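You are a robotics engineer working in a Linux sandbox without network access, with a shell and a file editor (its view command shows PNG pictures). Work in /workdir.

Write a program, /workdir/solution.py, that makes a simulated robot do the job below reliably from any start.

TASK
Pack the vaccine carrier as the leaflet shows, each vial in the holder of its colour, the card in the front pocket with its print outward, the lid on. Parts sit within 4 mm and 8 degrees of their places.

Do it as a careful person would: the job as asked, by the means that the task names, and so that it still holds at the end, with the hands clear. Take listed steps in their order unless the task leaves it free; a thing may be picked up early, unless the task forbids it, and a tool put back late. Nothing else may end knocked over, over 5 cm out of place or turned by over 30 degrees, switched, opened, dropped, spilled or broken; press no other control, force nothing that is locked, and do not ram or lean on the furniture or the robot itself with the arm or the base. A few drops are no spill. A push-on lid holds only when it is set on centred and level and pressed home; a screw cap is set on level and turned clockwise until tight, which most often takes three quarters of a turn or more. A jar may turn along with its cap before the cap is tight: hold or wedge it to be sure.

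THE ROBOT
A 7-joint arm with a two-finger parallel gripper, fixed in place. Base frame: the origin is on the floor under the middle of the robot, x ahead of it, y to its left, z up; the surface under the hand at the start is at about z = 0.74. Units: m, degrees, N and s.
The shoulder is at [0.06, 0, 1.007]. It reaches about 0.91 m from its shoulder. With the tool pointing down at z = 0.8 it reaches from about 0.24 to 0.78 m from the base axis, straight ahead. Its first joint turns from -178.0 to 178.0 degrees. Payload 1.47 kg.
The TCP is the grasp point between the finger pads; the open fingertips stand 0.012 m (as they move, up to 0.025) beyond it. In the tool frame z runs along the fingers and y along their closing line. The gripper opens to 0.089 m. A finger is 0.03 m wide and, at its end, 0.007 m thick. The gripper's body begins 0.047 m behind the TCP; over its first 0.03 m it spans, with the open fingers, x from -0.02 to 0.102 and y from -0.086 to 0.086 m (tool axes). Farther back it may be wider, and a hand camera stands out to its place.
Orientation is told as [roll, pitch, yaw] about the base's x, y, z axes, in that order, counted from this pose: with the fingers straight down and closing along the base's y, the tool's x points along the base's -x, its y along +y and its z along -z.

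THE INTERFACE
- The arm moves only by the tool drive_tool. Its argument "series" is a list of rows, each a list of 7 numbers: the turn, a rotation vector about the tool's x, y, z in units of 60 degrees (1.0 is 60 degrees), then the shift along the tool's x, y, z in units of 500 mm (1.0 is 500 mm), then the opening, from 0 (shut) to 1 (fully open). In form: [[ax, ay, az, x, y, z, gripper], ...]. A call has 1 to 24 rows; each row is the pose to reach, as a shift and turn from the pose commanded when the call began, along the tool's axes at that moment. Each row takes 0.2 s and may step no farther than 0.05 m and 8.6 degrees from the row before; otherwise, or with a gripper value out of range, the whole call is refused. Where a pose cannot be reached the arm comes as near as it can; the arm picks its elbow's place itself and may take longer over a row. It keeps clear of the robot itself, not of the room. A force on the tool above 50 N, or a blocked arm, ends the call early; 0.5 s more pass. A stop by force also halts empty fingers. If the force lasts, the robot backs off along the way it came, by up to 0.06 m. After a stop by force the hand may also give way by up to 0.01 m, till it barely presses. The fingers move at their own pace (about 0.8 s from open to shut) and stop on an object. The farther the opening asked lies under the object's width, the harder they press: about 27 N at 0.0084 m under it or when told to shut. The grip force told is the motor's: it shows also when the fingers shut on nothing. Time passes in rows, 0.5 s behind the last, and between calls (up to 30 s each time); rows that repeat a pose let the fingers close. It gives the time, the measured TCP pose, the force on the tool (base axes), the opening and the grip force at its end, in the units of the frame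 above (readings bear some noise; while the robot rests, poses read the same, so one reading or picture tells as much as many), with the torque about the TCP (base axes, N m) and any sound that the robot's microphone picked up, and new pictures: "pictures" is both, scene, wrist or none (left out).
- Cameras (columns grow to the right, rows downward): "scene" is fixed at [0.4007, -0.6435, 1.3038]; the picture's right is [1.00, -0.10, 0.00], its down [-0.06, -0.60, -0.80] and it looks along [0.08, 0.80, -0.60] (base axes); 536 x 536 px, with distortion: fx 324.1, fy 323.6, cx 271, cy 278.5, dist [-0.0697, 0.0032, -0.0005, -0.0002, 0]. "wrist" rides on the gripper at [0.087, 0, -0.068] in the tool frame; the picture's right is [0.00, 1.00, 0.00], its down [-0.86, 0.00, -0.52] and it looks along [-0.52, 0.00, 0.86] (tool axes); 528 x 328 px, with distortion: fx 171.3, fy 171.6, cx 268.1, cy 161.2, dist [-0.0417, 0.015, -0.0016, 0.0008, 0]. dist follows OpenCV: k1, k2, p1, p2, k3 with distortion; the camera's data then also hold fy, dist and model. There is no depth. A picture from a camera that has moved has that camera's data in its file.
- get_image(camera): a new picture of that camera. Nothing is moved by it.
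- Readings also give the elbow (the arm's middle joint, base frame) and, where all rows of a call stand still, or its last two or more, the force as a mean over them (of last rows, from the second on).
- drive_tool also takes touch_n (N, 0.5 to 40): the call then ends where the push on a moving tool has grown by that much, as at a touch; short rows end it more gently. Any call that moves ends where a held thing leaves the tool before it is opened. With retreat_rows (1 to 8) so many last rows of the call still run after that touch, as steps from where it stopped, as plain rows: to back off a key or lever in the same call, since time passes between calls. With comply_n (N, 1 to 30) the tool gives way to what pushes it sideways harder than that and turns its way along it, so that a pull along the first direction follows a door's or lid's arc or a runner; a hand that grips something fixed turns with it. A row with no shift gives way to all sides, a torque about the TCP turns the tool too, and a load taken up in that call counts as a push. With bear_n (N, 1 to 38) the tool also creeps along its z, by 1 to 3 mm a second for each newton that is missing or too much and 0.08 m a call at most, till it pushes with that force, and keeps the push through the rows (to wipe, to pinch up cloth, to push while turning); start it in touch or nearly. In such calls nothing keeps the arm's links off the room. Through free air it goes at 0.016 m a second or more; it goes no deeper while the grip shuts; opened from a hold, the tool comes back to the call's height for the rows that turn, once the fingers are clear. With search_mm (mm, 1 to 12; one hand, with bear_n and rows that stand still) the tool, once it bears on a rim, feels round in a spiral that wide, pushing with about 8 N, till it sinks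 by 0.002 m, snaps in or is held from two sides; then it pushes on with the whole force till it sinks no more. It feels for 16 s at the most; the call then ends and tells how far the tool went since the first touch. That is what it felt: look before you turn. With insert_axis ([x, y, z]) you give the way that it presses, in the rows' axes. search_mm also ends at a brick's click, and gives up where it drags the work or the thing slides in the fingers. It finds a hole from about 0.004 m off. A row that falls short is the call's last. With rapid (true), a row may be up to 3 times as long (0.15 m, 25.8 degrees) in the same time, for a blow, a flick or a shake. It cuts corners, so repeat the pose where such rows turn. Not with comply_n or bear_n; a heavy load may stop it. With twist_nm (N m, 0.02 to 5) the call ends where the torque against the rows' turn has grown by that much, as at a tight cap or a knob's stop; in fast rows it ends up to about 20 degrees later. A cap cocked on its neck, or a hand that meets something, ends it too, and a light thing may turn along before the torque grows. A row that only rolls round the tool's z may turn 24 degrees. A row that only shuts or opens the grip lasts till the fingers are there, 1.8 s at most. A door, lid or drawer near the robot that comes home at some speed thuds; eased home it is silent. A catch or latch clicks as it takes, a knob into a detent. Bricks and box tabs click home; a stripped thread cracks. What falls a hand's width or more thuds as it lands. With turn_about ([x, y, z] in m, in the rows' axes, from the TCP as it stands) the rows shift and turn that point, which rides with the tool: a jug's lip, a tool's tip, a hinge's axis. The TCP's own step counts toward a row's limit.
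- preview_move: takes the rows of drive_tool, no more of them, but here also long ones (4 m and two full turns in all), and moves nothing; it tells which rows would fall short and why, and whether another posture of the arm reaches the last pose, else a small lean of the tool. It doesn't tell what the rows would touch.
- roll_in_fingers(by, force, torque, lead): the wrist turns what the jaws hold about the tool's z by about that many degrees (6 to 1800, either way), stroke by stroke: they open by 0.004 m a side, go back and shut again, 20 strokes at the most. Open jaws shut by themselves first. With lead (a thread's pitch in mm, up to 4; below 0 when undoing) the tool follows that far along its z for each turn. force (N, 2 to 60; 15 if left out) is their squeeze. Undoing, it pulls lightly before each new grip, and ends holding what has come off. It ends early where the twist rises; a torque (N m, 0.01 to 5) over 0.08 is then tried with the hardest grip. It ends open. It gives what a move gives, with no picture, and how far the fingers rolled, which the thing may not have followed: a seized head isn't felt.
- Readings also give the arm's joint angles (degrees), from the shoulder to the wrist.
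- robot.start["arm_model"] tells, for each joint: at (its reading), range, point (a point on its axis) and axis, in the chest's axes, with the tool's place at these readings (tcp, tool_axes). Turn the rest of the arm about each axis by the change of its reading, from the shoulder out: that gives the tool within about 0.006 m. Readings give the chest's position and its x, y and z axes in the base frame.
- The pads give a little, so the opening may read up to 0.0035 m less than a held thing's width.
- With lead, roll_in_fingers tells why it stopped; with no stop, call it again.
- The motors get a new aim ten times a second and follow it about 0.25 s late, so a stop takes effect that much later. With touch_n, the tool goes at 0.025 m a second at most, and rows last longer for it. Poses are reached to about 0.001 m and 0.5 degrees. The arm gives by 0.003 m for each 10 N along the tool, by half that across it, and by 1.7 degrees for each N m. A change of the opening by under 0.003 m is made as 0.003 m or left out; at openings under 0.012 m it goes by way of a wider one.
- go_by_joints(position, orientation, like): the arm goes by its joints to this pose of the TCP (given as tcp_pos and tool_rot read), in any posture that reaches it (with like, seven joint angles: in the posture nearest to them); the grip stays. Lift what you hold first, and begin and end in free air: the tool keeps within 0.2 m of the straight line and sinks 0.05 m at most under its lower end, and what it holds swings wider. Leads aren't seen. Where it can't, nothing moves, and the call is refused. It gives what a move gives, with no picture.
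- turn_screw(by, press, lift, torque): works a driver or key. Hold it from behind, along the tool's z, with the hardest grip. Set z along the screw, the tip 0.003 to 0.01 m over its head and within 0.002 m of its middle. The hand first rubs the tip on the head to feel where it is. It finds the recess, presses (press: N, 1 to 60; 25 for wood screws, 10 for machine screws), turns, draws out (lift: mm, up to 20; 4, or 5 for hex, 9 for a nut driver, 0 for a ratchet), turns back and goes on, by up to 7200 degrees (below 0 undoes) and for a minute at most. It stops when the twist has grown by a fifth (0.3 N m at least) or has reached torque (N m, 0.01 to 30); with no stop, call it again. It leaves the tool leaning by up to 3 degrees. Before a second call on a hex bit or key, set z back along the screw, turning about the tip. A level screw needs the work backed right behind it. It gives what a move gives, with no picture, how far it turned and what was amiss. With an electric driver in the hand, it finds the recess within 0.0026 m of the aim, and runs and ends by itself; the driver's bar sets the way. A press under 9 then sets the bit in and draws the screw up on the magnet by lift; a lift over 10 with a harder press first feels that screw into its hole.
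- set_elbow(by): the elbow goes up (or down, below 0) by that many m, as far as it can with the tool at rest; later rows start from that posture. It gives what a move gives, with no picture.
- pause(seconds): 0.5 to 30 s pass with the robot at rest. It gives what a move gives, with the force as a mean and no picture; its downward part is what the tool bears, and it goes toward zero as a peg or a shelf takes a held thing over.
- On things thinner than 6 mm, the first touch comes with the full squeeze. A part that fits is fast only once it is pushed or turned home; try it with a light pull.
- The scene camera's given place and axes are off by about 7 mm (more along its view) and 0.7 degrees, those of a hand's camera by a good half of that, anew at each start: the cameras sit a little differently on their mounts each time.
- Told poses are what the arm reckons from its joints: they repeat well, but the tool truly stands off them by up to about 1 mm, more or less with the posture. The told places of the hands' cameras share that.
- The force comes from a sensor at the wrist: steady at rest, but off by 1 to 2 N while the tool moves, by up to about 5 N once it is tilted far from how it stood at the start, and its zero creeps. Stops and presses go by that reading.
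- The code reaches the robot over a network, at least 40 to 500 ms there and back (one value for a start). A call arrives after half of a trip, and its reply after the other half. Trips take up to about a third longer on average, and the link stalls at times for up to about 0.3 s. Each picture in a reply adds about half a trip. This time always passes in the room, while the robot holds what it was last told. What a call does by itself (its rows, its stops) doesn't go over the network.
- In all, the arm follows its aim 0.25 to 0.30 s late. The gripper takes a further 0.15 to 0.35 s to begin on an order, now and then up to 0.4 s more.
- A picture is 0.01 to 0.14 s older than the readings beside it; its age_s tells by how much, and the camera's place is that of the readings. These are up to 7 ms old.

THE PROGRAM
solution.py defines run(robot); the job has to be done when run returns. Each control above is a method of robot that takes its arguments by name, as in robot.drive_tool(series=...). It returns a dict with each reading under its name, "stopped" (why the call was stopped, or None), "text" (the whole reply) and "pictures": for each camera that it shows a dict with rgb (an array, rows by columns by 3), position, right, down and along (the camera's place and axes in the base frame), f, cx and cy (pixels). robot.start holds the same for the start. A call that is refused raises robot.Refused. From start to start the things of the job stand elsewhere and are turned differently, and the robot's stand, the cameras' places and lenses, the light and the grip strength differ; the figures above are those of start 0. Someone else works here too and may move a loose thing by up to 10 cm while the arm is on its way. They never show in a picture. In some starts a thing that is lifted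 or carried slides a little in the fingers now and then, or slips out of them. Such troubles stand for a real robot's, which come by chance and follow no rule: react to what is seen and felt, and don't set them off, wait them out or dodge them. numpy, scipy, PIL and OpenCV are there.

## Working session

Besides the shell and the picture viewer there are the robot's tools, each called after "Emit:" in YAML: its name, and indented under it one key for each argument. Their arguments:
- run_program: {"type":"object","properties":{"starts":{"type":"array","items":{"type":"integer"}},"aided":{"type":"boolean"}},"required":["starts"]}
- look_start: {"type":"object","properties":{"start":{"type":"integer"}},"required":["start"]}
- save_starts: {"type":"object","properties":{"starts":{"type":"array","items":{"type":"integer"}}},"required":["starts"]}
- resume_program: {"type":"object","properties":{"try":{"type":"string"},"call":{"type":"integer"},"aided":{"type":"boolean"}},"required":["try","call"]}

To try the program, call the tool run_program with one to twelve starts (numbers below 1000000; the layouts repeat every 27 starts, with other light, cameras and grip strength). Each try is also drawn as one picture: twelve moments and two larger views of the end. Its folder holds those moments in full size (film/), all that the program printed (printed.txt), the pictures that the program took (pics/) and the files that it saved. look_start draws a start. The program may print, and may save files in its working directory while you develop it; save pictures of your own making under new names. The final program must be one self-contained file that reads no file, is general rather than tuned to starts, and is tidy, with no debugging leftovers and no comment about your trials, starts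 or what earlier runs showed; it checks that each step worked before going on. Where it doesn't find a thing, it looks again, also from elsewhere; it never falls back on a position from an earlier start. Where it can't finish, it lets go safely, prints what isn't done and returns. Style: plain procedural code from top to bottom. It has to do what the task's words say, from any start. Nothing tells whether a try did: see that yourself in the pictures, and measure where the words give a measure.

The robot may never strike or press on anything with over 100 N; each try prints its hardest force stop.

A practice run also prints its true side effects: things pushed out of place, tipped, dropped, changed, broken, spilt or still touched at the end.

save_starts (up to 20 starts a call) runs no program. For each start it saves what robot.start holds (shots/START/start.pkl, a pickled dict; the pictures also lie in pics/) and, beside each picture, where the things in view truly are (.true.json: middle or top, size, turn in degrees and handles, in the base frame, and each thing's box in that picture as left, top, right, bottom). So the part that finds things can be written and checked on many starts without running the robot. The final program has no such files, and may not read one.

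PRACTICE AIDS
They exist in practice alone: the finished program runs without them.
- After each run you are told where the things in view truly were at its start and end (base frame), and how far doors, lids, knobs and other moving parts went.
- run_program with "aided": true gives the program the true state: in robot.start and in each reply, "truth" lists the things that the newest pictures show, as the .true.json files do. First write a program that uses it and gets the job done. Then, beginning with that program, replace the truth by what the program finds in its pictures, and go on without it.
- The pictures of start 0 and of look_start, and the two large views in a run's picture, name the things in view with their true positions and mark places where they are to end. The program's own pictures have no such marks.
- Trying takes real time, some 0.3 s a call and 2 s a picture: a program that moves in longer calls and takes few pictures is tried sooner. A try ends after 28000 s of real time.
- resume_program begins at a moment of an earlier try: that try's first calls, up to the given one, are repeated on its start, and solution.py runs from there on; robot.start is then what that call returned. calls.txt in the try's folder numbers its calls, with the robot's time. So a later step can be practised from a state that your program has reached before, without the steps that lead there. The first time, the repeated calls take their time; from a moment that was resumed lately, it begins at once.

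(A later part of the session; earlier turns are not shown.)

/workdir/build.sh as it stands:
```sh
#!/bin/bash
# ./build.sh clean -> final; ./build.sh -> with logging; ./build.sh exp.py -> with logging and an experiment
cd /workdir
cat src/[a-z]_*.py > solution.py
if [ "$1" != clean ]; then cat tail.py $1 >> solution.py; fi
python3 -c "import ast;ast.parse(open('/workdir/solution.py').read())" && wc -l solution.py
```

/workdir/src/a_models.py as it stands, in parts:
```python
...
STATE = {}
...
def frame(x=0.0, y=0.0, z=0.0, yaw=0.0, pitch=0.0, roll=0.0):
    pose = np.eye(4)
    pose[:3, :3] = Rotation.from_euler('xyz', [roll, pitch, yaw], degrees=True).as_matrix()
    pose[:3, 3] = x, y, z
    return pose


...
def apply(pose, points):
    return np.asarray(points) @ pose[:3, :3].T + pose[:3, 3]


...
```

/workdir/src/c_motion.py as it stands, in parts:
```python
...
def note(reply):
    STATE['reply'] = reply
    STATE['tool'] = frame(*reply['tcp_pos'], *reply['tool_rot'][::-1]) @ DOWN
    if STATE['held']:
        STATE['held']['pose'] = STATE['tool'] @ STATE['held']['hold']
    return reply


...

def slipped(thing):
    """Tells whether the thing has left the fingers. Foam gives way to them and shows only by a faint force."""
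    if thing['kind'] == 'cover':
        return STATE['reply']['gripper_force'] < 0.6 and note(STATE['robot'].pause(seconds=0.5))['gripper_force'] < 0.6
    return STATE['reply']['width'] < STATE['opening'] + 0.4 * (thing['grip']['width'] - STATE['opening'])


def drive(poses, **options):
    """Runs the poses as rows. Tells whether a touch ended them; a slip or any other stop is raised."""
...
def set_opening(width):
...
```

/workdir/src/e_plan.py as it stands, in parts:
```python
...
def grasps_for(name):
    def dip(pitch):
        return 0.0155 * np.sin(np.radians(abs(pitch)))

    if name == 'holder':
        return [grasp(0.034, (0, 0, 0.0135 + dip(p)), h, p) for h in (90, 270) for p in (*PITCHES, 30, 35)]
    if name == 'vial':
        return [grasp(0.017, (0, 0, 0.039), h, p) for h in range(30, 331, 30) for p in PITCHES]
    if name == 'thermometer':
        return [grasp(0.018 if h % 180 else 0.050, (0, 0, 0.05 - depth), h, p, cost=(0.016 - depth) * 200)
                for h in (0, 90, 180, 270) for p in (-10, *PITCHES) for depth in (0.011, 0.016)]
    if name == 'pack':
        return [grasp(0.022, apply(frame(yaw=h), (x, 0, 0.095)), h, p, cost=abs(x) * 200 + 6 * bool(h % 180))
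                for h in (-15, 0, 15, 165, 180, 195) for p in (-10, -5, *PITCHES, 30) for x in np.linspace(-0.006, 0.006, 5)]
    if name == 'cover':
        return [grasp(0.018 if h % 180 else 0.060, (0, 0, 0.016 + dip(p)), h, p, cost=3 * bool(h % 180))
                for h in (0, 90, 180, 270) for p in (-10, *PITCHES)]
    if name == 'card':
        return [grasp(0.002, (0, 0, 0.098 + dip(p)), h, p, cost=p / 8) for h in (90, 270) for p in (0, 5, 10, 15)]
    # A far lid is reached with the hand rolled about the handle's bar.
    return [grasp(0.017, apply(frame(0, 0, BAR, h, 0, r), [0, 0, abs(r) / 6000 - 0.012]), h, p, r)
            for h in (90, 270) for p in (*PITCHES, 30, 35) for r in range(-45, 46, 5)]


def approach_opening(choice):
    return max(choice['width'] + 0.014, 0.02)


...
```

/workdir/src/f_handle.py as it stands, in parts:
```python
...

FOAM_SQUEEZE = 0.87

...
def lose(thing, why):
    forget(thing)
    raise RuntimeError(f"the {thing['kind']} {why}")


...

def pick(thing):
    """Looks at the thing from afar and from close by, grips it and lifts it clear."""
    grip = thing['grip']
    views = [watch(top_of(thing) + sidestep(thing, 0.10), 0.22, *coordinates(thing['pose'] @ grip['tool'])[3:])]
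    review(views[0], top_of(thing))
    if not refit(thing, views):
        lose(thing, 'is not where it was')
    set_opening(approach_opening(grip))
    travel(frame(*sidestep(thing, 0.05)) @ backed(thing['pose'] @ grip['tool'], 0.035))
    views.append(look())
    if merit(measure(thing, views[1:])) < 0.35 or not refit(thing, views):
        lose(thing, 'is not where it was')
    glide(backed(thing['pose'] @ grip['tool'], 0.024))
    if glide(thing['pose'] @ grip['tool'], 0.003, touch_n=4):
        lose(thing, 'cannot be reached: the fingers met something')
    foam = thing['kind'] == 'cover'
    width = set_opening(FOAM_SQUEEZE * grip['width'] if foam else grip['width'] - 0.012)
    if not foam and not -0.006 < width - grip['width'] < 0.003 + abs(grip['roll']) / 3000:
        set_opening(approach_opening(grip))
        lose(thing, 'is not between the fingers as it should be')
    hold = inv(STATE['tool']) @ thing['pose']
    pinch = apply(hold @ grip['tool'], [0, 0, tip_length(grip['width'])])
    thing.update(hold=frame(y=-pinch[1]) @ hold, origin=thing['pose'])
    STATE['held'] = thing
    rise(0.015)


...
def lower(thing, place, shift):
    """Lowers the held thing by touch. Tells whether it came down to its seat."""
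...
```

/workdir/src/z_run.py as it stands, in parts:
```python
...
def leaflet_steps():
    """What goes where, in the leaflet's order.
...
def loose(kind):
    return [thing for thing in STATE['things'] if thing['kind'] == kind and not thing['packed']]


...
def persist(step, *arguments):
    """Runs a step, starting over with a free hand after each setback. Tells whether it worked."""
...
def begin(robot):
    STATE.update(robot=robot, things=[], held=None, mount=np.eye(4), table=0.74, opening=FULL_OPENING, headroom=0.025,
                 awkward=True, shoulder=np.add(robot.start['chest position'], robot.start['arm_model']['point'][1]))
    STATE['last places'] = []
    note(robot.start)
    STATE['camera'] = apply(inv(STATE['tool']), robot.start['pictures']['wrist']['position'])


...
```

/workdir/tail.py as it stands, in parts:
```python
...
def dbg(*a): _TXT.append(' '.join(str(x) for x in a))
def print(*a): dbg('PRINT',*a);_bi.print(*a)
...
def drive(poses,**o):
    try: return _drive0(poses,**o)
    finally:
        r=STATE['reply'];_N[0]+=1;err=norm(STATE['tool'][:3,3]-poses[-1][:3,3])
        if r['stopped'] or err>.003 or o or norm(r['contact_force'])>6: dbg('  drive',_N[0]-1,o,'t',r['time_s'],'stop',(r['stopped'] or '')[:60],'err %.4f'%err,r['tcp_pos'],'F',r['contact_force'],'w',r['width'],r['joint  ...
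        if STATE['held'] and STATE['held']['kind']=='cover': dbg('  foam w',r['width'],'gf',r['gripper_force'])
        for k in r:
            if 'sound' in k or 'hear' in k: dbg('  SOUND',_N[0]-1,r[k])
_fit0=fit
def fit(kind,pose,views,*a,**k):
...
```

```bash
cd /workdir; python3 - <<'EOF'
p='src/f_handle.py';s=open(p).read()
s=s.replace("FOAM_SQUEEZE = 0.87","FOAM_SQUEEZE = 0.88")
old=s[s.index("    foam = thing['kind'] == 'cover'\n"):s.index("        set_opening(approach_opening(grip))\n        lose(thing, 'is not between")]
s=s.replace(old,"    if not (shut_on_foam(grip) if thing['kind'] == 'cover' else shut_on(grip)):\n")
s=s.replace("def pick(thing):",'''def shut_on(grip):
    """Grips hard. Tells whether the fingers have stopped at the thing's width."""
    width = set_opening(grip['width'] - 0.012)
    return -0.006 < width - grip['width'] < 0.003 + abs(grip['roll']) / 3000


def shut_on_foam(grip):
    """Grips lightly. The fingers may bounce on foam at first; tells whether they have come to rest on it."""
    set_opening(FOAM_SQUEEZE * grip['width'])
    calm = 0
    for _ in range(25):
        before = STATE['reply']['width']
        drive([STATE['tool']] * 8)
        width = STATE['reply']['width']
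        calm = 0 if STATE['reply']['stopped'] or abs(width - before) > 0.0006 else calm + 1
        if calm == 2:
            return width / grip['width'] > FOAM_SQUEEZE - 0.035 and feels_foam()
    return False


def pick(thing):''')
open(p,'w').write(s)
p='src/c_motion.py';s=open(p).read()
old=s[s.index("def slipped(thing):"):s.index("    return STATE['reply']['width'] < STATE['opening'] + 0.4")]
s=s.replace(old,'''def feels_foam():
    """Foam gives way to the fingers and shows only by a faint, noisy grip force."""
    return (STATE['reply']['gripper_force'] > 0.45
            or any(note(STATE['robot'].pause(seconds=0.5))['gripper_force'] > 0.45 for _ in range(3)))


def slipped(thing):
    if thing['kind'] == 'cover':
        return not feels_foam()
''')
open(p,'w').write(s)
p='src/e_plan.py';s=open(p).read()
s=s.replace("apply(frame(yaw=h), (x, 0, 0.095)), h, p,","apply(frame(yaw=h), (x, 0, max(0.095, 0.0905 + dip(p)))), h, p,")
open(p,'w').write(s)
EOF
./build.sh; grep -nE "PRINT|LOWERED pack|twist|PICKED pack|SEATED pack|PLAN pack" runs/028_start134/dbg.txt | cut -c1-170; grep -B3 -A3 "LOWERED.*holder False" runs/028_*/dbg.txt | cut -c1-200
```

```text
1322 solution.py
256:PLAN pack effort 1.7 [0.575, -0.135, 0.864, 180.058, 0.0, 0.0] [0.642, 0.099, 0.88, 180.486, 0.0, 0.0]
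263:PICKED pack 0.0228 27.8 [0.5, 0.6, -3.1]
266:  twist 0.0 true -0.6
272:LOWERED pack True (0, 0) depth -0.8 [0.6, 0.8, -2.1] (-0.0852 0.0002 0.0192 y-0.2 t0.1)
276:SEATED pack True true-wanted [0.1, 0.3, -0.4] tilt 0
277:PLAN pack effort 9.9 [0.616, -0.139, 0.861, 194.98, 30.0, 0.0] [0.72, 0.032, 0.877, 105.435, 30.0, -0.0]
284:PRINT Setback: the pack cannot be reached: the fingers met something.
289:PLAN pack effort 9.9 [0.617, -0.14, 0.859, 194.618, 30.0, 0.0] [0.72, 0.032, 0.877, 105.435, 30.0, -0.0]
297:PRINT Setback: the pack slipped out of the fingers.
302:PLAN pack effort 9.9 [0.618, -0.14, 0.859, 194.563, 30.0, 0.0] [0.72, 0.032, 0.877, 105.435, 30.0, -0.0]
309:PICKED pack 0.022 28.5 [0.5, 0.7, -3.4]
312:  twist -0.5 true -0.6
316:PRINT Setback: the pack slipped out of the fingers.
320:SEATED pack True true-wanted [2.0, -0.9, -0.4] tilt 0
324:SEATED pack True true-wanted [2.0, -0.8, -0.4] tilt 0
325:PLAN pack effort 4.1 [0.681, -0.135, 0.86, 179.901, 30.0, 0.0] [0.724, 0.169, 0.877, 270.498, 30.0, 0.0]
332:PICKED pack 0.0228 28.1 [0.6, 1.1, -3.6]
335:  twist 0.5 true 0.6
341:LOWERED pack True (0, 0) depth -0.4 [0.4, 1.3, -2.2] (0.0000 0.0847 0.0196 y90.0 t0.3)
345:SEATED pack True true-wanted [-1.0, -0.3, -0.5] tilt 0
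346:PLAN pack effort 1.8 [0.744, -0.135, 0.861, 180.036, 25.0, 0.0] [0.797, 0.1, 0.878, 180.487, 25.0, 0.0]
353:PICKED pack 0.0228 28.2 [0.4, 0.9, -3.7]
356:  twist 0.5 true 0.2
362:LOWERED pack True (0, 0) depth -0.8 [0.6, 0.8, -1.9] (0.0853 -0.0002 0.0192 y0.0 t0.2)
366:SEATED pack True true-wanted [-0.4, -0.0, -0.5] tilt 0
372:PRINT Setback: the cover is not where it was.
387:PRINT Setback: the cover slipped out of the fingers.
402:PRINT Setback: the cover slipped out of the fingers.
417:PRINT Setback: the cover slipped out of the fingers.
501:PRINT The carrier is packed.
runs/028_start41/dbg.txt-  fit fit_held orange holder [12] (0.6452 0.1006 0.9011 y-179.3 t3.3) e0.94 c1.00 n65 d [-0.4, -0.4, -0.1] [0.4, 0.0, 0.6]
runs/028_start41/dbg.txt-  fit track_carrier carrier [12] (0.6090 0.0999 0.7402 y0.2 t0.0) e1.00 c1.00 n84 d [0.5, 0.2, 0.0] [0.0, 0.0, 0.0]
runs/028_start41/dbg.txt-  drive 41 {'touch_n': 3.5} t 90.8 stop stopped in row 7: the force on the tool changed by as much a err 0.0026 [0.6435, 0.0981, 0.834] F [-0.6, -0.1, 0.9] w 0.0335 
runs/028_start41/dbg.txt:LOWERED orange holder False (0, 0) depth 10.5 [-0.6, -0.1, 0.9] (0.0366 0.0003 0.0545 y179.9 t3.1)
runs/028_start41/dbg.txt-LOOK 13 put/line_up call 46 [0.643, 0.098, 0.941, 270.8, 4.6, 3.0] q [-16, 24, 29, 94, -9, 61, -76]
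runs/028_start41/dbg.txt-  TRUTH orange holder orange vial holder tool-frame diff [0.2, 0.4, -0.3] tilt 3 w 0.0335
runs/028_start41/dbg.txt-  fit fit_held orange holder [13] (0.6457 0.1001 0.9017 y-179.4 t3.1) e0.91 c1.00 n65 d [-0.4, -0.3, -0.0] [0.5, 0.0, 0.5]
--
runs/028_start44/dbg.txt-  fit fit_held orange holder [12] (0.6401 0.0978 0.9021 y-178.2 t3.2) e0.97 c1.00 n66 d [0.0, 0.4, -0.2] [0.1, 0.1, -0.7]
runs/028_start44/dbg.txt-  fit track_carrier carrier [12] (0.6046 0.0967 0.7402 y2.3 t0.0) e1.00 c0.88 n85 d [0.2, 0.0, -0.0] [0.0, 0.0, 0.0]
runs/028_start44/dbg.txt-  drive 41 {'touch_n': 3.5} t 93.0 stop stopped in row 7: the force on the tool changed by as much a err 0.0023 [0.6391, 0.0965, 0.8335] F [-0.2, -0.2, -0.2] w 0.0336 
runs/028_start44/dbg.txt:LOWERED orange holder False (0, 0) depth 10.3 [-0.2, -0.2, -0.2] (0.0364 0.0004 0.0543 y-179.9 t2.8)
runs/028_start44/dbg.txt-LOOK 13 put/line_up call 46 [0.639, 0.095, 0.94, 272.3, 4.4, 3.2] q [-14, 23, 26, 95, -7, 60, -79]
runs/028_start44/dbg.txt-  TRUTH orange holder orange vial holder tool-frame diff [-0.1, -0.3, -0.4] tilt 3 w 0.0336
runs/028_start44/dbg.txt-  fit fit_held orange holder [13] (0.6409 0.0971 0.9007 y-178.1 t3.4) e0.97 c1.00 n65 d [0.3, -0.0, 0.0] [0.1, 0.1, -0.6]
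```

```bash
cd /workdir; grep -h SOUND runs/028_*/dbg.txt | cut -c1-120 | sed 's/SOUND [0-9]*//' | sort | uniq -c; grep -A8 "LOWERED lid" runs/028_start30/dbg.txt | cut -c1-200; grep -h "bear_n" runs/028_*/dbg.txt | cut -c1-200; cat > exp9.py <<'EOF'


def experiment(robot):
    global choose
    begin(robot);persist(find_carrier);persist(survey)
    steps=leaflet_steps();packs=steps[11:15]
    print(persist(pack,*packs[0]))
    c0=choose
    def choose(t,p):
        if 'kind' in p['base'] and t['kind']=='pack' and t['pose'][0,3]>limit: return None
        return c0(t,p)
    limit=min(t['pose'][0,3] for t in loose('pack'))-.02
    for s in packs[1:]: print(persist(pack,*s))
    print(persist(pack,*steps[15]))
    t=next(t for t in STATE['things'] if t['kind']=='cover')
    for k in range(4):
        t['packed']=False;print(persist(pack,*steps[15]))
EOF
./build.sh exp9.py
```

```text
LOWERED lid True (0, 0) depth -0.7 [-1.3, 1.0, -2.4] (-0.0007 0.0001 0.1378 y179.9 t0.4)
LOOK 95 seated call 486 [0.688, 0.08, 1.003, 278.9, 28.7, 17.0] q [-5, 21, 4, 91, 34, 60, -112]
  fit track_carrier carrier [95] (0.6972 0.0930 0.7404 y0.6 t0.0) e0.00 cnan n0 d [0.0, -0.0, 0.0] [0.0, 0.0, -0.0]
  fit seated lid [95] (0.6973 0.0928 0.8782 y0.5 t0.3) e0.95 c1.00 n65 d [0.0, -0.2, -0.7] [-0.1, -0.3, -0.1]
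SEATED lid True 
  drive 490 {'touch_n': 3} t 990.6 stop stopped in row 16: the force on the tool changed by as much  err 0.0084 [0.6975, 0.0932, 0.9686] F [-0.7, 0.2, 0.4] w 0.0 
  drive 491 {'bear_n': 36, 'comply_n': 3} t 994.4 stop  err 0.0003 [0.6978, 0.0933, 0.9685] F [0.0, 0.3, 34.9] w 0.0 
  drive 492 {} t 997.1 stop  err 0.0328 [0.6946, 0.0926, 0.9859] F [-0.5, 0.0, -0.2] w 0.0 [10.4, 36.7, -3.4, 62.3, 1.9, 81.6, -83.3]
LOOK 96 seated call 493 [0.695, 0.093, 0.986, 270.6, -0.2, -0.5] q [10, 37, -3, 62, 2, 82, -83]
  drive 582 {'bear_n': 36, 'comply_n': 3} t 1076.5 stop  err 0.0003 [0.7249, 0.0997, 0.9679] F [-2.0, 0.7, 36.7] w 0.0 
  drive 491 {'bear_n': 36, 'comply_n': 3} t 994.4 stop  err 0.0003 [0.6978, 0.0933, 0.9685] F [0.0, 0.3, 34.9] w 0.0 
  drive 466 {'bear_n': 36, 'comply_n': 3} t 1003.9 stop  err 0.0009 [0.5761, 0.1477, 0.9681] F [-3.9, 0.1, 36.9] w 0.0 
  drive 473 {'bear_n': 36, 'comply_n': 3} t 917.5 stop  err 0.0003 [0.659, 0.0496, 0.9677] F [0.2, 0.4, 36.0] w 0.0 
  drive 516 {'bear_n': 36, 'comply_n': 3} t 1005.7 stop  err 0.0003 [0.6103, 0.2415, 0.9682] F [-0.1, -0.1, 35.6] w 0.0 
  drive 484 {'bear_n': 36, 'comply_n': 3} t 914.3 stop  err 0.0004 [0.6763, 0.0412, 0.9681] F [-0.8, 0.1, 35.9] w 0.0 
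  drive 486 {'bear_n': 36, 'comply_n': 3} t 965.2 stop  err 0.0011 [0.6555, 0.0981, 0.968] F [-0.7, 0.1, 36.4] w 0.0 
  drive 495 {'bear_n': 36, 'comply_n': 3} t 928.9 stop  err 0.0003 [0.6088, 0.1002, 0.9676] F [-2.2, 0.0, 35.9] w 0.0 
  drive 484 {'bear_n': 36, 'comply_n': 3} t 925.5 stop  err 0.0005 [0.6054, 0.0967, 0.9682] F [-0.7, 0.3, 36.4] w 0.0 
1339 solution.py
```

Emit:
run_program:
  starts: [134,33]
  aided: true

```text
start 134: the program ran to its end; ended at 505 s after 258 calls; force stops 0; side effects: none; picture: runs/032_start134/film.png
truly, at the start (base frame, m): vaccine carrier middle [0.721, 0.1, 0.814], turned -90.0 degrees; coolant pack middle [0.572, -0.135, 0.799], turned -90.0 degrees; coolant pack middle [0.634, -0.135, 0.799], turned -90.0 degrees; coolant pack middle [0.696, -0.135, 0.799], turned -90.0 degrees; coolant pack middle [0.758, -0.135, 0.799], turned -90.0 degrees; green vial holder middle [0.589, 0.523, 0.758], turned -94.0 degrees; green-capped vial middle [0.538, 0.578, 0.767], turned -124.0 degrees; green-capped vial middle [0.531, 0.467, 0.767], turned -99.0 degrees; green-capped vial middle [0.528, 0.431, 0.767], turned -74.0 degrees; green-capped vial middle [0.523, 0.357, 0.767], turned -49.0 degrees; orange vial holder middle [0.579, 0.367, 0.758], turned -94.0 degrees; orange-capped vial middle [0.535, 0.541, 0.767], turned -124.0 degrees; orange-capped vial middle [0.533, 0.504, 0.767], turned -99.0 degrees; orange-capped vial middle [0.526, 0.394, 0.767], turned -74.0 degrees; orange-capped vial middle [0.521, 0.32, 0.767], turned -49.0 degrees; carrier thermometer middle [0.5, -0.266, 0.765], turned -41.0 degrees
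truly, at the end (base frame, m): vaccine carrier middle [0.721, 0.098, 0.814], turned -89.0 degrees; coolant pack middle [0.639, 0.098, 0.815], turned -90.0 degrees; coolant pack middle [0.726, 0.01, 0.815], turned -179.0 degrees; coolant pack middle [0.724, 0.185, 0.815], turned 0.0 degrees; coolant pack middle [0.81, 0.101, 0.815], turned -90.0 degrees; green vial holder middle [0.589, 0.523, 0.758], turned -94.0 degrees; green-capped vial middle [0.538, 0.578, 0.767], turned -124.0 degrees; green-capped vial middle [0.531, 0.467, 0.767], turned -99.0 degrees; green-capped vial middle [0.528, 0.431, 0.767], turned -74.0 degrees; green-capped vial middle [0.523, 0.357, 0.767], turned -49.0 degrees; orange vial holder middle [0.579, 0.367, 0.758], turned -94.0 degrees; orange-capped vial middle [0.535, 0.541, 0.767], turned -124.0 degrees; orange-capped vial middle [0.533, 0.504, 0.767], turned -99.0 degrees; orange-capped vial middle [0.526, 0.394, 0.767], turned -74.0 degrees; orange-capped vial middle [0.521, 0.32, 0.767], turned -49.0 degrees; carrier thermometer middle [0.5, -0.266, 0.765], turned -41.0 degrees
True
Setback: no single grasp takes the pack from where it stood to its place.
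True
Setback: no single grasp takes the pack from where it stood to its place.
True
Setback: no single grasp takes the pack from where it stood to its place.
True
True
True
Setback: the cover is not between the fingers as it should be.
True
Setback: no cover is to be seen.
Setback: no cover is to be seen.
Setback: no cover is to be seen.
Setback: no cover is to be seen.
Setback: no cover is to be seen.
Setback: no cover is to be seen.
Setback: no cover is to be seen.
False
Setback: no cover is to be seen.
Setback: no cover is to be seen.
Setback: no cover is to be seen.
Setback: no cover is to be seen.
Setback: no cover is to be seen.
Setback: no cover is to be seen.
Setback: no cover is to be seen.
False
END cpu 12 time 505.2 calls 254 pics 50

start 33: the program ran to its end; ended at 503 s after 241 calls; force stops 0; side effects: none; picture: runs/032_start33/film.png
truly, at the start (base frame, m): vaccine carrier middle [0.607, 0.241, 0.814], turned -91.0 degrees; coolant pack middle [0.472, 0.015, 0.799], turned -90.0 degrees; coolant pack middle [0.534, 0.015, 0.799], turned -90.0 degrees; coolant pack middle [0.596, 0.015, 0.799], turned -90.0 degrees; coolant pack middle [0.658, 0.015, 0.799], turned -90.0 degrees; green vial holder middle [0.482, 0.638, 0.758], turned -90.0 degrees; green-capped vial middle [0.427, 0.69, 0.767], turned -120.0 degrees; green-capped vial middle [0.427, 0.579, 0.767], turned -95.0 degrees; green-capped vial middle [0.427, 0.542, 0.767], turned -70.0 degrees; green-capped vial middle [0.427, 0.468, 0.767], turned -45.0 degrees; orange vial holder middle [0.482, 0.482, 0.758], turned -90.0 degrees; orange-capped vial middle [0.427, 0.653, 0.767], turned -120.0 degrees; orange-capped vial middle [0.427, 0.616, 0.767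], turned -95.0 degrees; orange-capped vial middle [0.427, 0.505, 0.767], turned -70.0 degrees; orange-capped vial middle [0.427, 0.431, 0.767], turned -45.0 degrees; carrier thermometer middle [0.524, -0.107, 0.769], turned 77.0 degrees
truly, at the end (base frame, m): vaccine carrier middle [0.609, 0.241, 0.814], turned -91.0 degrees; coolant pack middle [0.525, 0.243, 0.815], turned -91.0 degrees; coolant pack middle [0.61, 0.156, 0.815], turned 179.0 degrees; coolant pack middle [0.615, 0.327, 0.815], turned -2.0 degrees; coolant pack middle [0.699, 0.239, 0.815], turned -91.0 degrees; green vial holder middle [0.482, 0.638, 0.758], turned -90.0 degrees; green-capped vial middle [0.427, 0.69, 0.767], turned -120.0 degrees; green-capped vial middle [0.427, 0.579, 0.767], turned -95.0 degrees; green-capped vial middle [0.427, 0.542, 0.767], turned -70.0 degrees; green-capped vial middle [0.427, 0.468, 0.767], turned -45.0 degrees; orange vial holder middle [0.482, 0.482, 0.758], turned -90.0 degrees; orange-capped vial middle [0.427, 0.653, 0.767], turned -120.0 degrees; orange-capped vial middle [0.427, 0.616, 0.767], turned -95.0 degrees; orange-capped vial middle [0.427, 0.505, 0.767], turned -70.0 degrees; orange-capped vial middle [0.427, 0.431, 0.767], turned -45.0 degrees; carrier thermometer middle [0.524, -0.107, 0.769], turned 77.0 degrees
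True
Setback: no single grasp takes the pack from where it stood to its place.
True
Setback: the pack slipped out of the fingers.
Setback: no single grasp takes the pack from where it stood to its place.
True
Setback: no single grasp takes the pack from where it stood to its place.
True
True
Setback: the cover is not between the fingers as it should be.
True
Setback: no cover is to be seen.
Setback: no cover is to be seen.
Setback: no cover is to be seen.
Setback: no cover is to be seen.
Setback: no cover is to be seen.
Setback: no cover is to be seen.
Setback: no cover is to be seen.
False
Setback: no cover is to be seen.
Setback: no cover is to be seen.
Setback: no cover is to be seen.
Setback: no cover is to be seen.
Setback: no cover is to be seen.
Setback: no cover is to be seen.
Setback: no cover is to be seen.
False
Setback: no cover is to be seen.
Setback: no cover is to be seen.
Setback: no cover is to be seen.
Setback: no cover is to be seen.
Setback: no cover is to be seen.
Setback: no cover is to be seen.
Setback: no cover is to be seen.
False
END cpu 13 time 502.9 calls 238 pics 51
```

```bash
cd /workdir; for s in 134 33; do echo == $s; grep -E "PRINT|PLAN|SEATED|PICKED|fit seated cover" runs/032_start$s/dbg.txt | cut -c1-150; done
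```

```text
== 134
PLAN pack effort 1.7 [0.575, -0.135, 0.864, 180.017, 0.0, 0.0] [0.642, 0.099, 0.88, 180.492, 0.0, 0.0]
PICKED pack 0.0228 28.2 [-0.2, 0.0, -2.9]
SEATED pack True true-wanted [-0.0, -1.0, -0.1] tilt 0
PRINT True
PLAN pack effort 0.2 [0.63, -0.135, 0.863, 180.017, 10.0, 0.0] [0.568, -0.135, 0.863, 179.959, 10.0, 0.0]
PICKED pack 0.0228 27.9 [-0.1, 0.0, -3.2]
PRINT Setback: no single grasp takes the pack from where it stood to its place.
PLAN pack effort 9.9 [0.554, -0.14, 0.864, 194.959, 30.0, 0.0] [0.72, 0.032, 0.88, 105.428, 30.0, 0.0]
PICKED pack 0.022 28.4 [-0.2, -0.1, -3.3]
SEATED pack True true-wanted [1.0, 1.0, -0.1] tilt 0
PRINT True
PLAN pack effort 0.2 [0.692, -0.135, 0.863, 179.988, 10.0, 0.0] [0.568, -0.136, 0.863, 179.752, 10.0, 0.0]
PICKED pack 0.0228 28.1 [-0.1, -0.3, -3.2]
PRINT Setback: no single grasp takes the pack from where it stood to its place.
PLAN pack effort 4.2 [0.557, -0.136, 0.863, 179.752, 30.0, 0.0] [0.724, 0.17, 0.88, 270.433, 30.0, 0.0]
PICKED pack 0.0228 27.8 [0.0, -0.4, -3.2]
SEATED pack True true-wanted [0.6, 0.6, -0.2] tilt 0
PRINT True
PLAN pack effort 0.5 [0.752, -0.135, 0.862, 180.002, 15.0, 0.0] [0.565, -0.136, 0.862, 179.797, 15.0, 0.0]
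PICKED pack 0.0228 27.4 [-0.2, 0.0, -2.9]
PRINT Setback: no single grasp takes the pack from where it stood to its place.
PLAN pack effort 1.8 [0.558, -0.136, 0.862, 179.797, 25.0, 0.0] [0.796, 0.101, 0.88, 180.511, 25.0, 0.0]
PICKED pack 0.0228 27.9 [-0.1, -0.1, -3.3]
SEATED pack True true-wanted [-0.3, 0.7, -0.2] tilt 0
PRINT True
PLAN cover effort 0.2 [0.716, -0.295, 0.783, 180.054, 10.0, 0.0] [0.721, 0.1, 0.879, 180.478, 10.0, 0.0]
PICKED cover 0.0524 1.4 [0.3, 0.2, 0.0]
  fit seated cover [37] (0.7253 0.0997 0.8401 y0.4 t0.6) e0.99 c1.00 n70 d [0.6, 0.1, -0.2] [0.1, -0.6, -0.1]
SEATED cover True 
PRINT True
PLAN cover effort 0.1 [0.721, 0.1, 0.879, 180.467, 10.0, 0.0] [0.721, 0.1, 0.879, 180.467, 10.0, 0.0]
PICKED cover 0.0524 1.5 [0.2, 0.3, 0.0]
  fit seated cover [42] (0.7241 0.1000 0.8400 y0.3 t0.3) e0.96 c1.00 n70 d [-0.4, 0.3, -0.4] [0.1, -0.2, -0.2]
SEATED cover True 
PRINT True
PLAN cover effort 0.1 [0.721, 0.1, 0.879, 180.491, 10.0, 0.0] [0.721, 0.1, 0.879, 180.491, 10.0, 0.0]
PRINT Setback: the cover is not between the fingers as it should be.
  fit seated cover [46] (0.7253 0.0982 0.8431 y-0.3 t3.2) e0.57 c0.67 n72 d [0.9, 0.6, 2.8] [0.6, -3.2, -0.8]
  fit seated cover [46, 47] (0.7249 0.0990 0.8417 y0.0 t2.1) e0.62 c0.75 n152 d [0.9, 1.2, 1.4] [0.6, -2.1, -0.5]
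SEATED cover True 
  fit seated cover [48] (0.7240 0.0985 0.8439 y0.4 t1.3) e0.75 c0.67 n80 d [-0.1, 0.6, 3.6] [-0.9, 1.0, -0.1]
  fit seated cover [48, 49] (0.7241 0.0984 0.8439 y0.4 t1.1) e0.81 c0.67 n160 d [-0.1, 0.6, 3.6] [-0.7, 0.9, -0.1]
SEATED cover True 
PRINT True
PRINT Setback: no cover is to be seen.
PRINT Setback: no cover is to be seen.
PRINT Setback: no cover is to be seen.
PRINT Setback: no cover is to be seen.
PRINT Setback: no cover is to be seen.
PRINT Setback: no cover is to be seen.
PRINT Setback: no cover is to be seen.
PRINT False
PRINT Setback: no cover is to be seen.
PRINT Setback: no cover is to be seen.
PRINT Setback: no cover is to be seen.
PRINT Setback: no cover is to be seen.
PRINT Setback: no cover is to be seen.
PRINT Setback: no cover is to be seen.
PRINT Setback: no cover is to be seen.
PRINT False
== 33
PLAN pack effort 1.7 [0.476, 0.015, 0.864, 179.938, 0.0, 0.0] [0.528, 0.243, 0.88, 178.555, 0.0, 0.0]
PICKED pack 0.0228 27.5 [0.0, -0.2, -3.1]
SEATED pack True true-wanted [-0.9, 0.6, -0.1] tilt 0
PRINT True
PLAN pack effort 0.1 [0.53, 0.015, 0.863, 179.978, 10.0, 0.0] [0.468, 0.015, 0.863, 180.019, 10.0, 0.0]
PICKED pack 0.0228 28.3 [0.1, 0.0, -3.3]
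PRINT Setback: no single grasp takes the pack from where it stood to its place.
PLAN pack effort 2.1 [0.465, 0.015, 0.863, 180.019, 10.0, 0.0] [0.608, 0.163, 0.88, 88.542, 10.0, -0.0]
PICKED pack 0.0228 28.3 [0.1, -0.1, -3.6]
SEATED pack True true-wanted [-0.1, 0.6, -0.2] tilt 0
PRINT True
PLAN pack effort 0.1 [0.592, 0.015, 0.863, 179.894, 10.0, 0.0] [0.468, 0.015, 0.863, 180.019, 10.0, 0.0]
PRINT Setback: the pack slipped out of the fingers.
PLAN pack effort 0.1 [0.592, 0.015, 0.863, 179.607, 10.0, 0.0] [0.468, 0.015, 0.863, 180.019, 10.0, 0.0]
PICKED pack 0.0228 27.9 [0.1, -0.1, -3.3]
PRINT Setback: no single grasp takes the pack from where it stood to its place.
PLAN pack effort 1.3 [0.465, 0.015, 0.863, 180.019, 10.0, 0.0] [0.612, 0.319, 0.88, 268.512, 10.0, 0.0]
PICKED pack 0.0228 27.7 [0.1, -0.3, -3.3]
SEATED pack True true-wanted [0.7, 0.1, -0.2] tilt 0
PRINT True
PLAN pack effort 0.1 [0.654, 0.015, 0.864, 179.967, 10.0, 0.0] [0.468, 0.015, 0.863, 180.019, 10.0, 0.0]
PICKED pack 0.0228 28.0 [-0.1, -0.1, -3.4]
PRINT Setback: no single grasp takes the pack from where it stood to its place.
PLAN pack effort 1.0 [0.465, 0.015, 0.863, 180.019, 10.0, 0.0] [0.688, 0.239, 0.88, 178.499, 10.0, 0.0]
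PICKED pack 0.0228 27.4 [0.0, -0.3, -3.4]
SEATED pack True true-wanted [0.1, 0.0, -0.3] tilt 0
PRINT True
PLAN cover effort 0.2 [0.616, -0.145, 0.783, 179.984, 10.0, 0.0] [0.607, 0.241, 0.879, 178.562, 10.0, 0.0]
PICKED cover 0.052 2.2 [0.0, -0.1, -0.3]
  fit seated cover [40] (0.6102 0.2414 0.8406 y-2.1 t0.7) e1.00 c1.00 n70 d [-0.3, 0.2, 0.3] [0.4, -0.5, -0.6]
SEATED cover True 
PRINT True
PLAN cover effort 0.3 [0.607, 0.241, 0.879, 178.531, 10.0, 0.0] [0.607, 0.241, 0.879, 178.531, 10.0, 0.0]
PRINT Setback: the cover is not between the fingers as it should be.
  fit seated cover [47] (0.6137 0.2427 0.8461 y-1.8 t5.7) e0.66 c1.00 n80 d [0.5, 1.7, 5.7] [-1.2, -5.6, -0.4]
  fit seated cover [47, 48] (0.6136 0.2422 0.8428 y-1.8 t5.1) e0.63 c0.96 n160 d [0.8, 0.8, 2.4] [-0.9, -5.0, -0.4]
SEATED cover True 
  fit seated cover [49] (0.6135 0.2401 0.8439 y-1.4 t3.6) e0.74 c1.00 n80 d [0.7, -1.3, 3.5] [0.9, -3.5, 0.1]
  fit seated cover [49, 50] (0.6135 0.2402 0.8438 y-1.3 t3.8) e0.75 c1.00 n160 d [0.5, -0.9, 3.5] [0.8, -3.7, 0.2]
SEATED cover True 
PRINT True
PRINT Setback: no cover is to be seen.
PRINT Setback: no cover is to be seen.
PRINT Setback: no cover is to be seen.
PRINT Setback: no cover is to be seen.
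PRINT Setback: no cover is to be seen.
PRINT Setback: no cover is to be seen.
PRINT Setback: no cover is to be seen.
PRINT False
PRINT Setback: no cover is to be seen.
PRINT Setback: no cover is to be seen.
PRINT Setback: no cover is to be seen.
PRINT Setback: no cover is to be seen.
PRINT Setback: no cover is to be seen.
PRINT Setback: no cover is to be seen.
PRINT Setback: no cover is to be seen.
PRINT False
PRINT Setback: no cover is to be seen.
PRINT Setback: no cover is to be seen.
PRINT Setback: no cover is to be seen.
PRINT Setback: no cover is to be seen.
PRINT Setback: no cover is to be seen.
PRINT Setback: no cover is to be seen.
PRINT Setback: no cover is to be seen.
PRINT False
```

```bash
cd /workdir; python3 - <<'EOF'
p='tail.py';s=open(p).read()
s=s.replace("""        for k in r:
            if 'sound' in k or 'hear' in k: dbg('  SOUND',_N[0]-1,r[k])
""","""        for l in r['text'].split('\\n'):
            if any(w in l.lower() for w in ('sound','hear','click','thud')): dbg('  SOUND',_N[0]-1,l)
""")
open(p,'w').write(s)
EOF
./build.sh; cp -r src src_bak_033
```

```text
1322 solution.py
```

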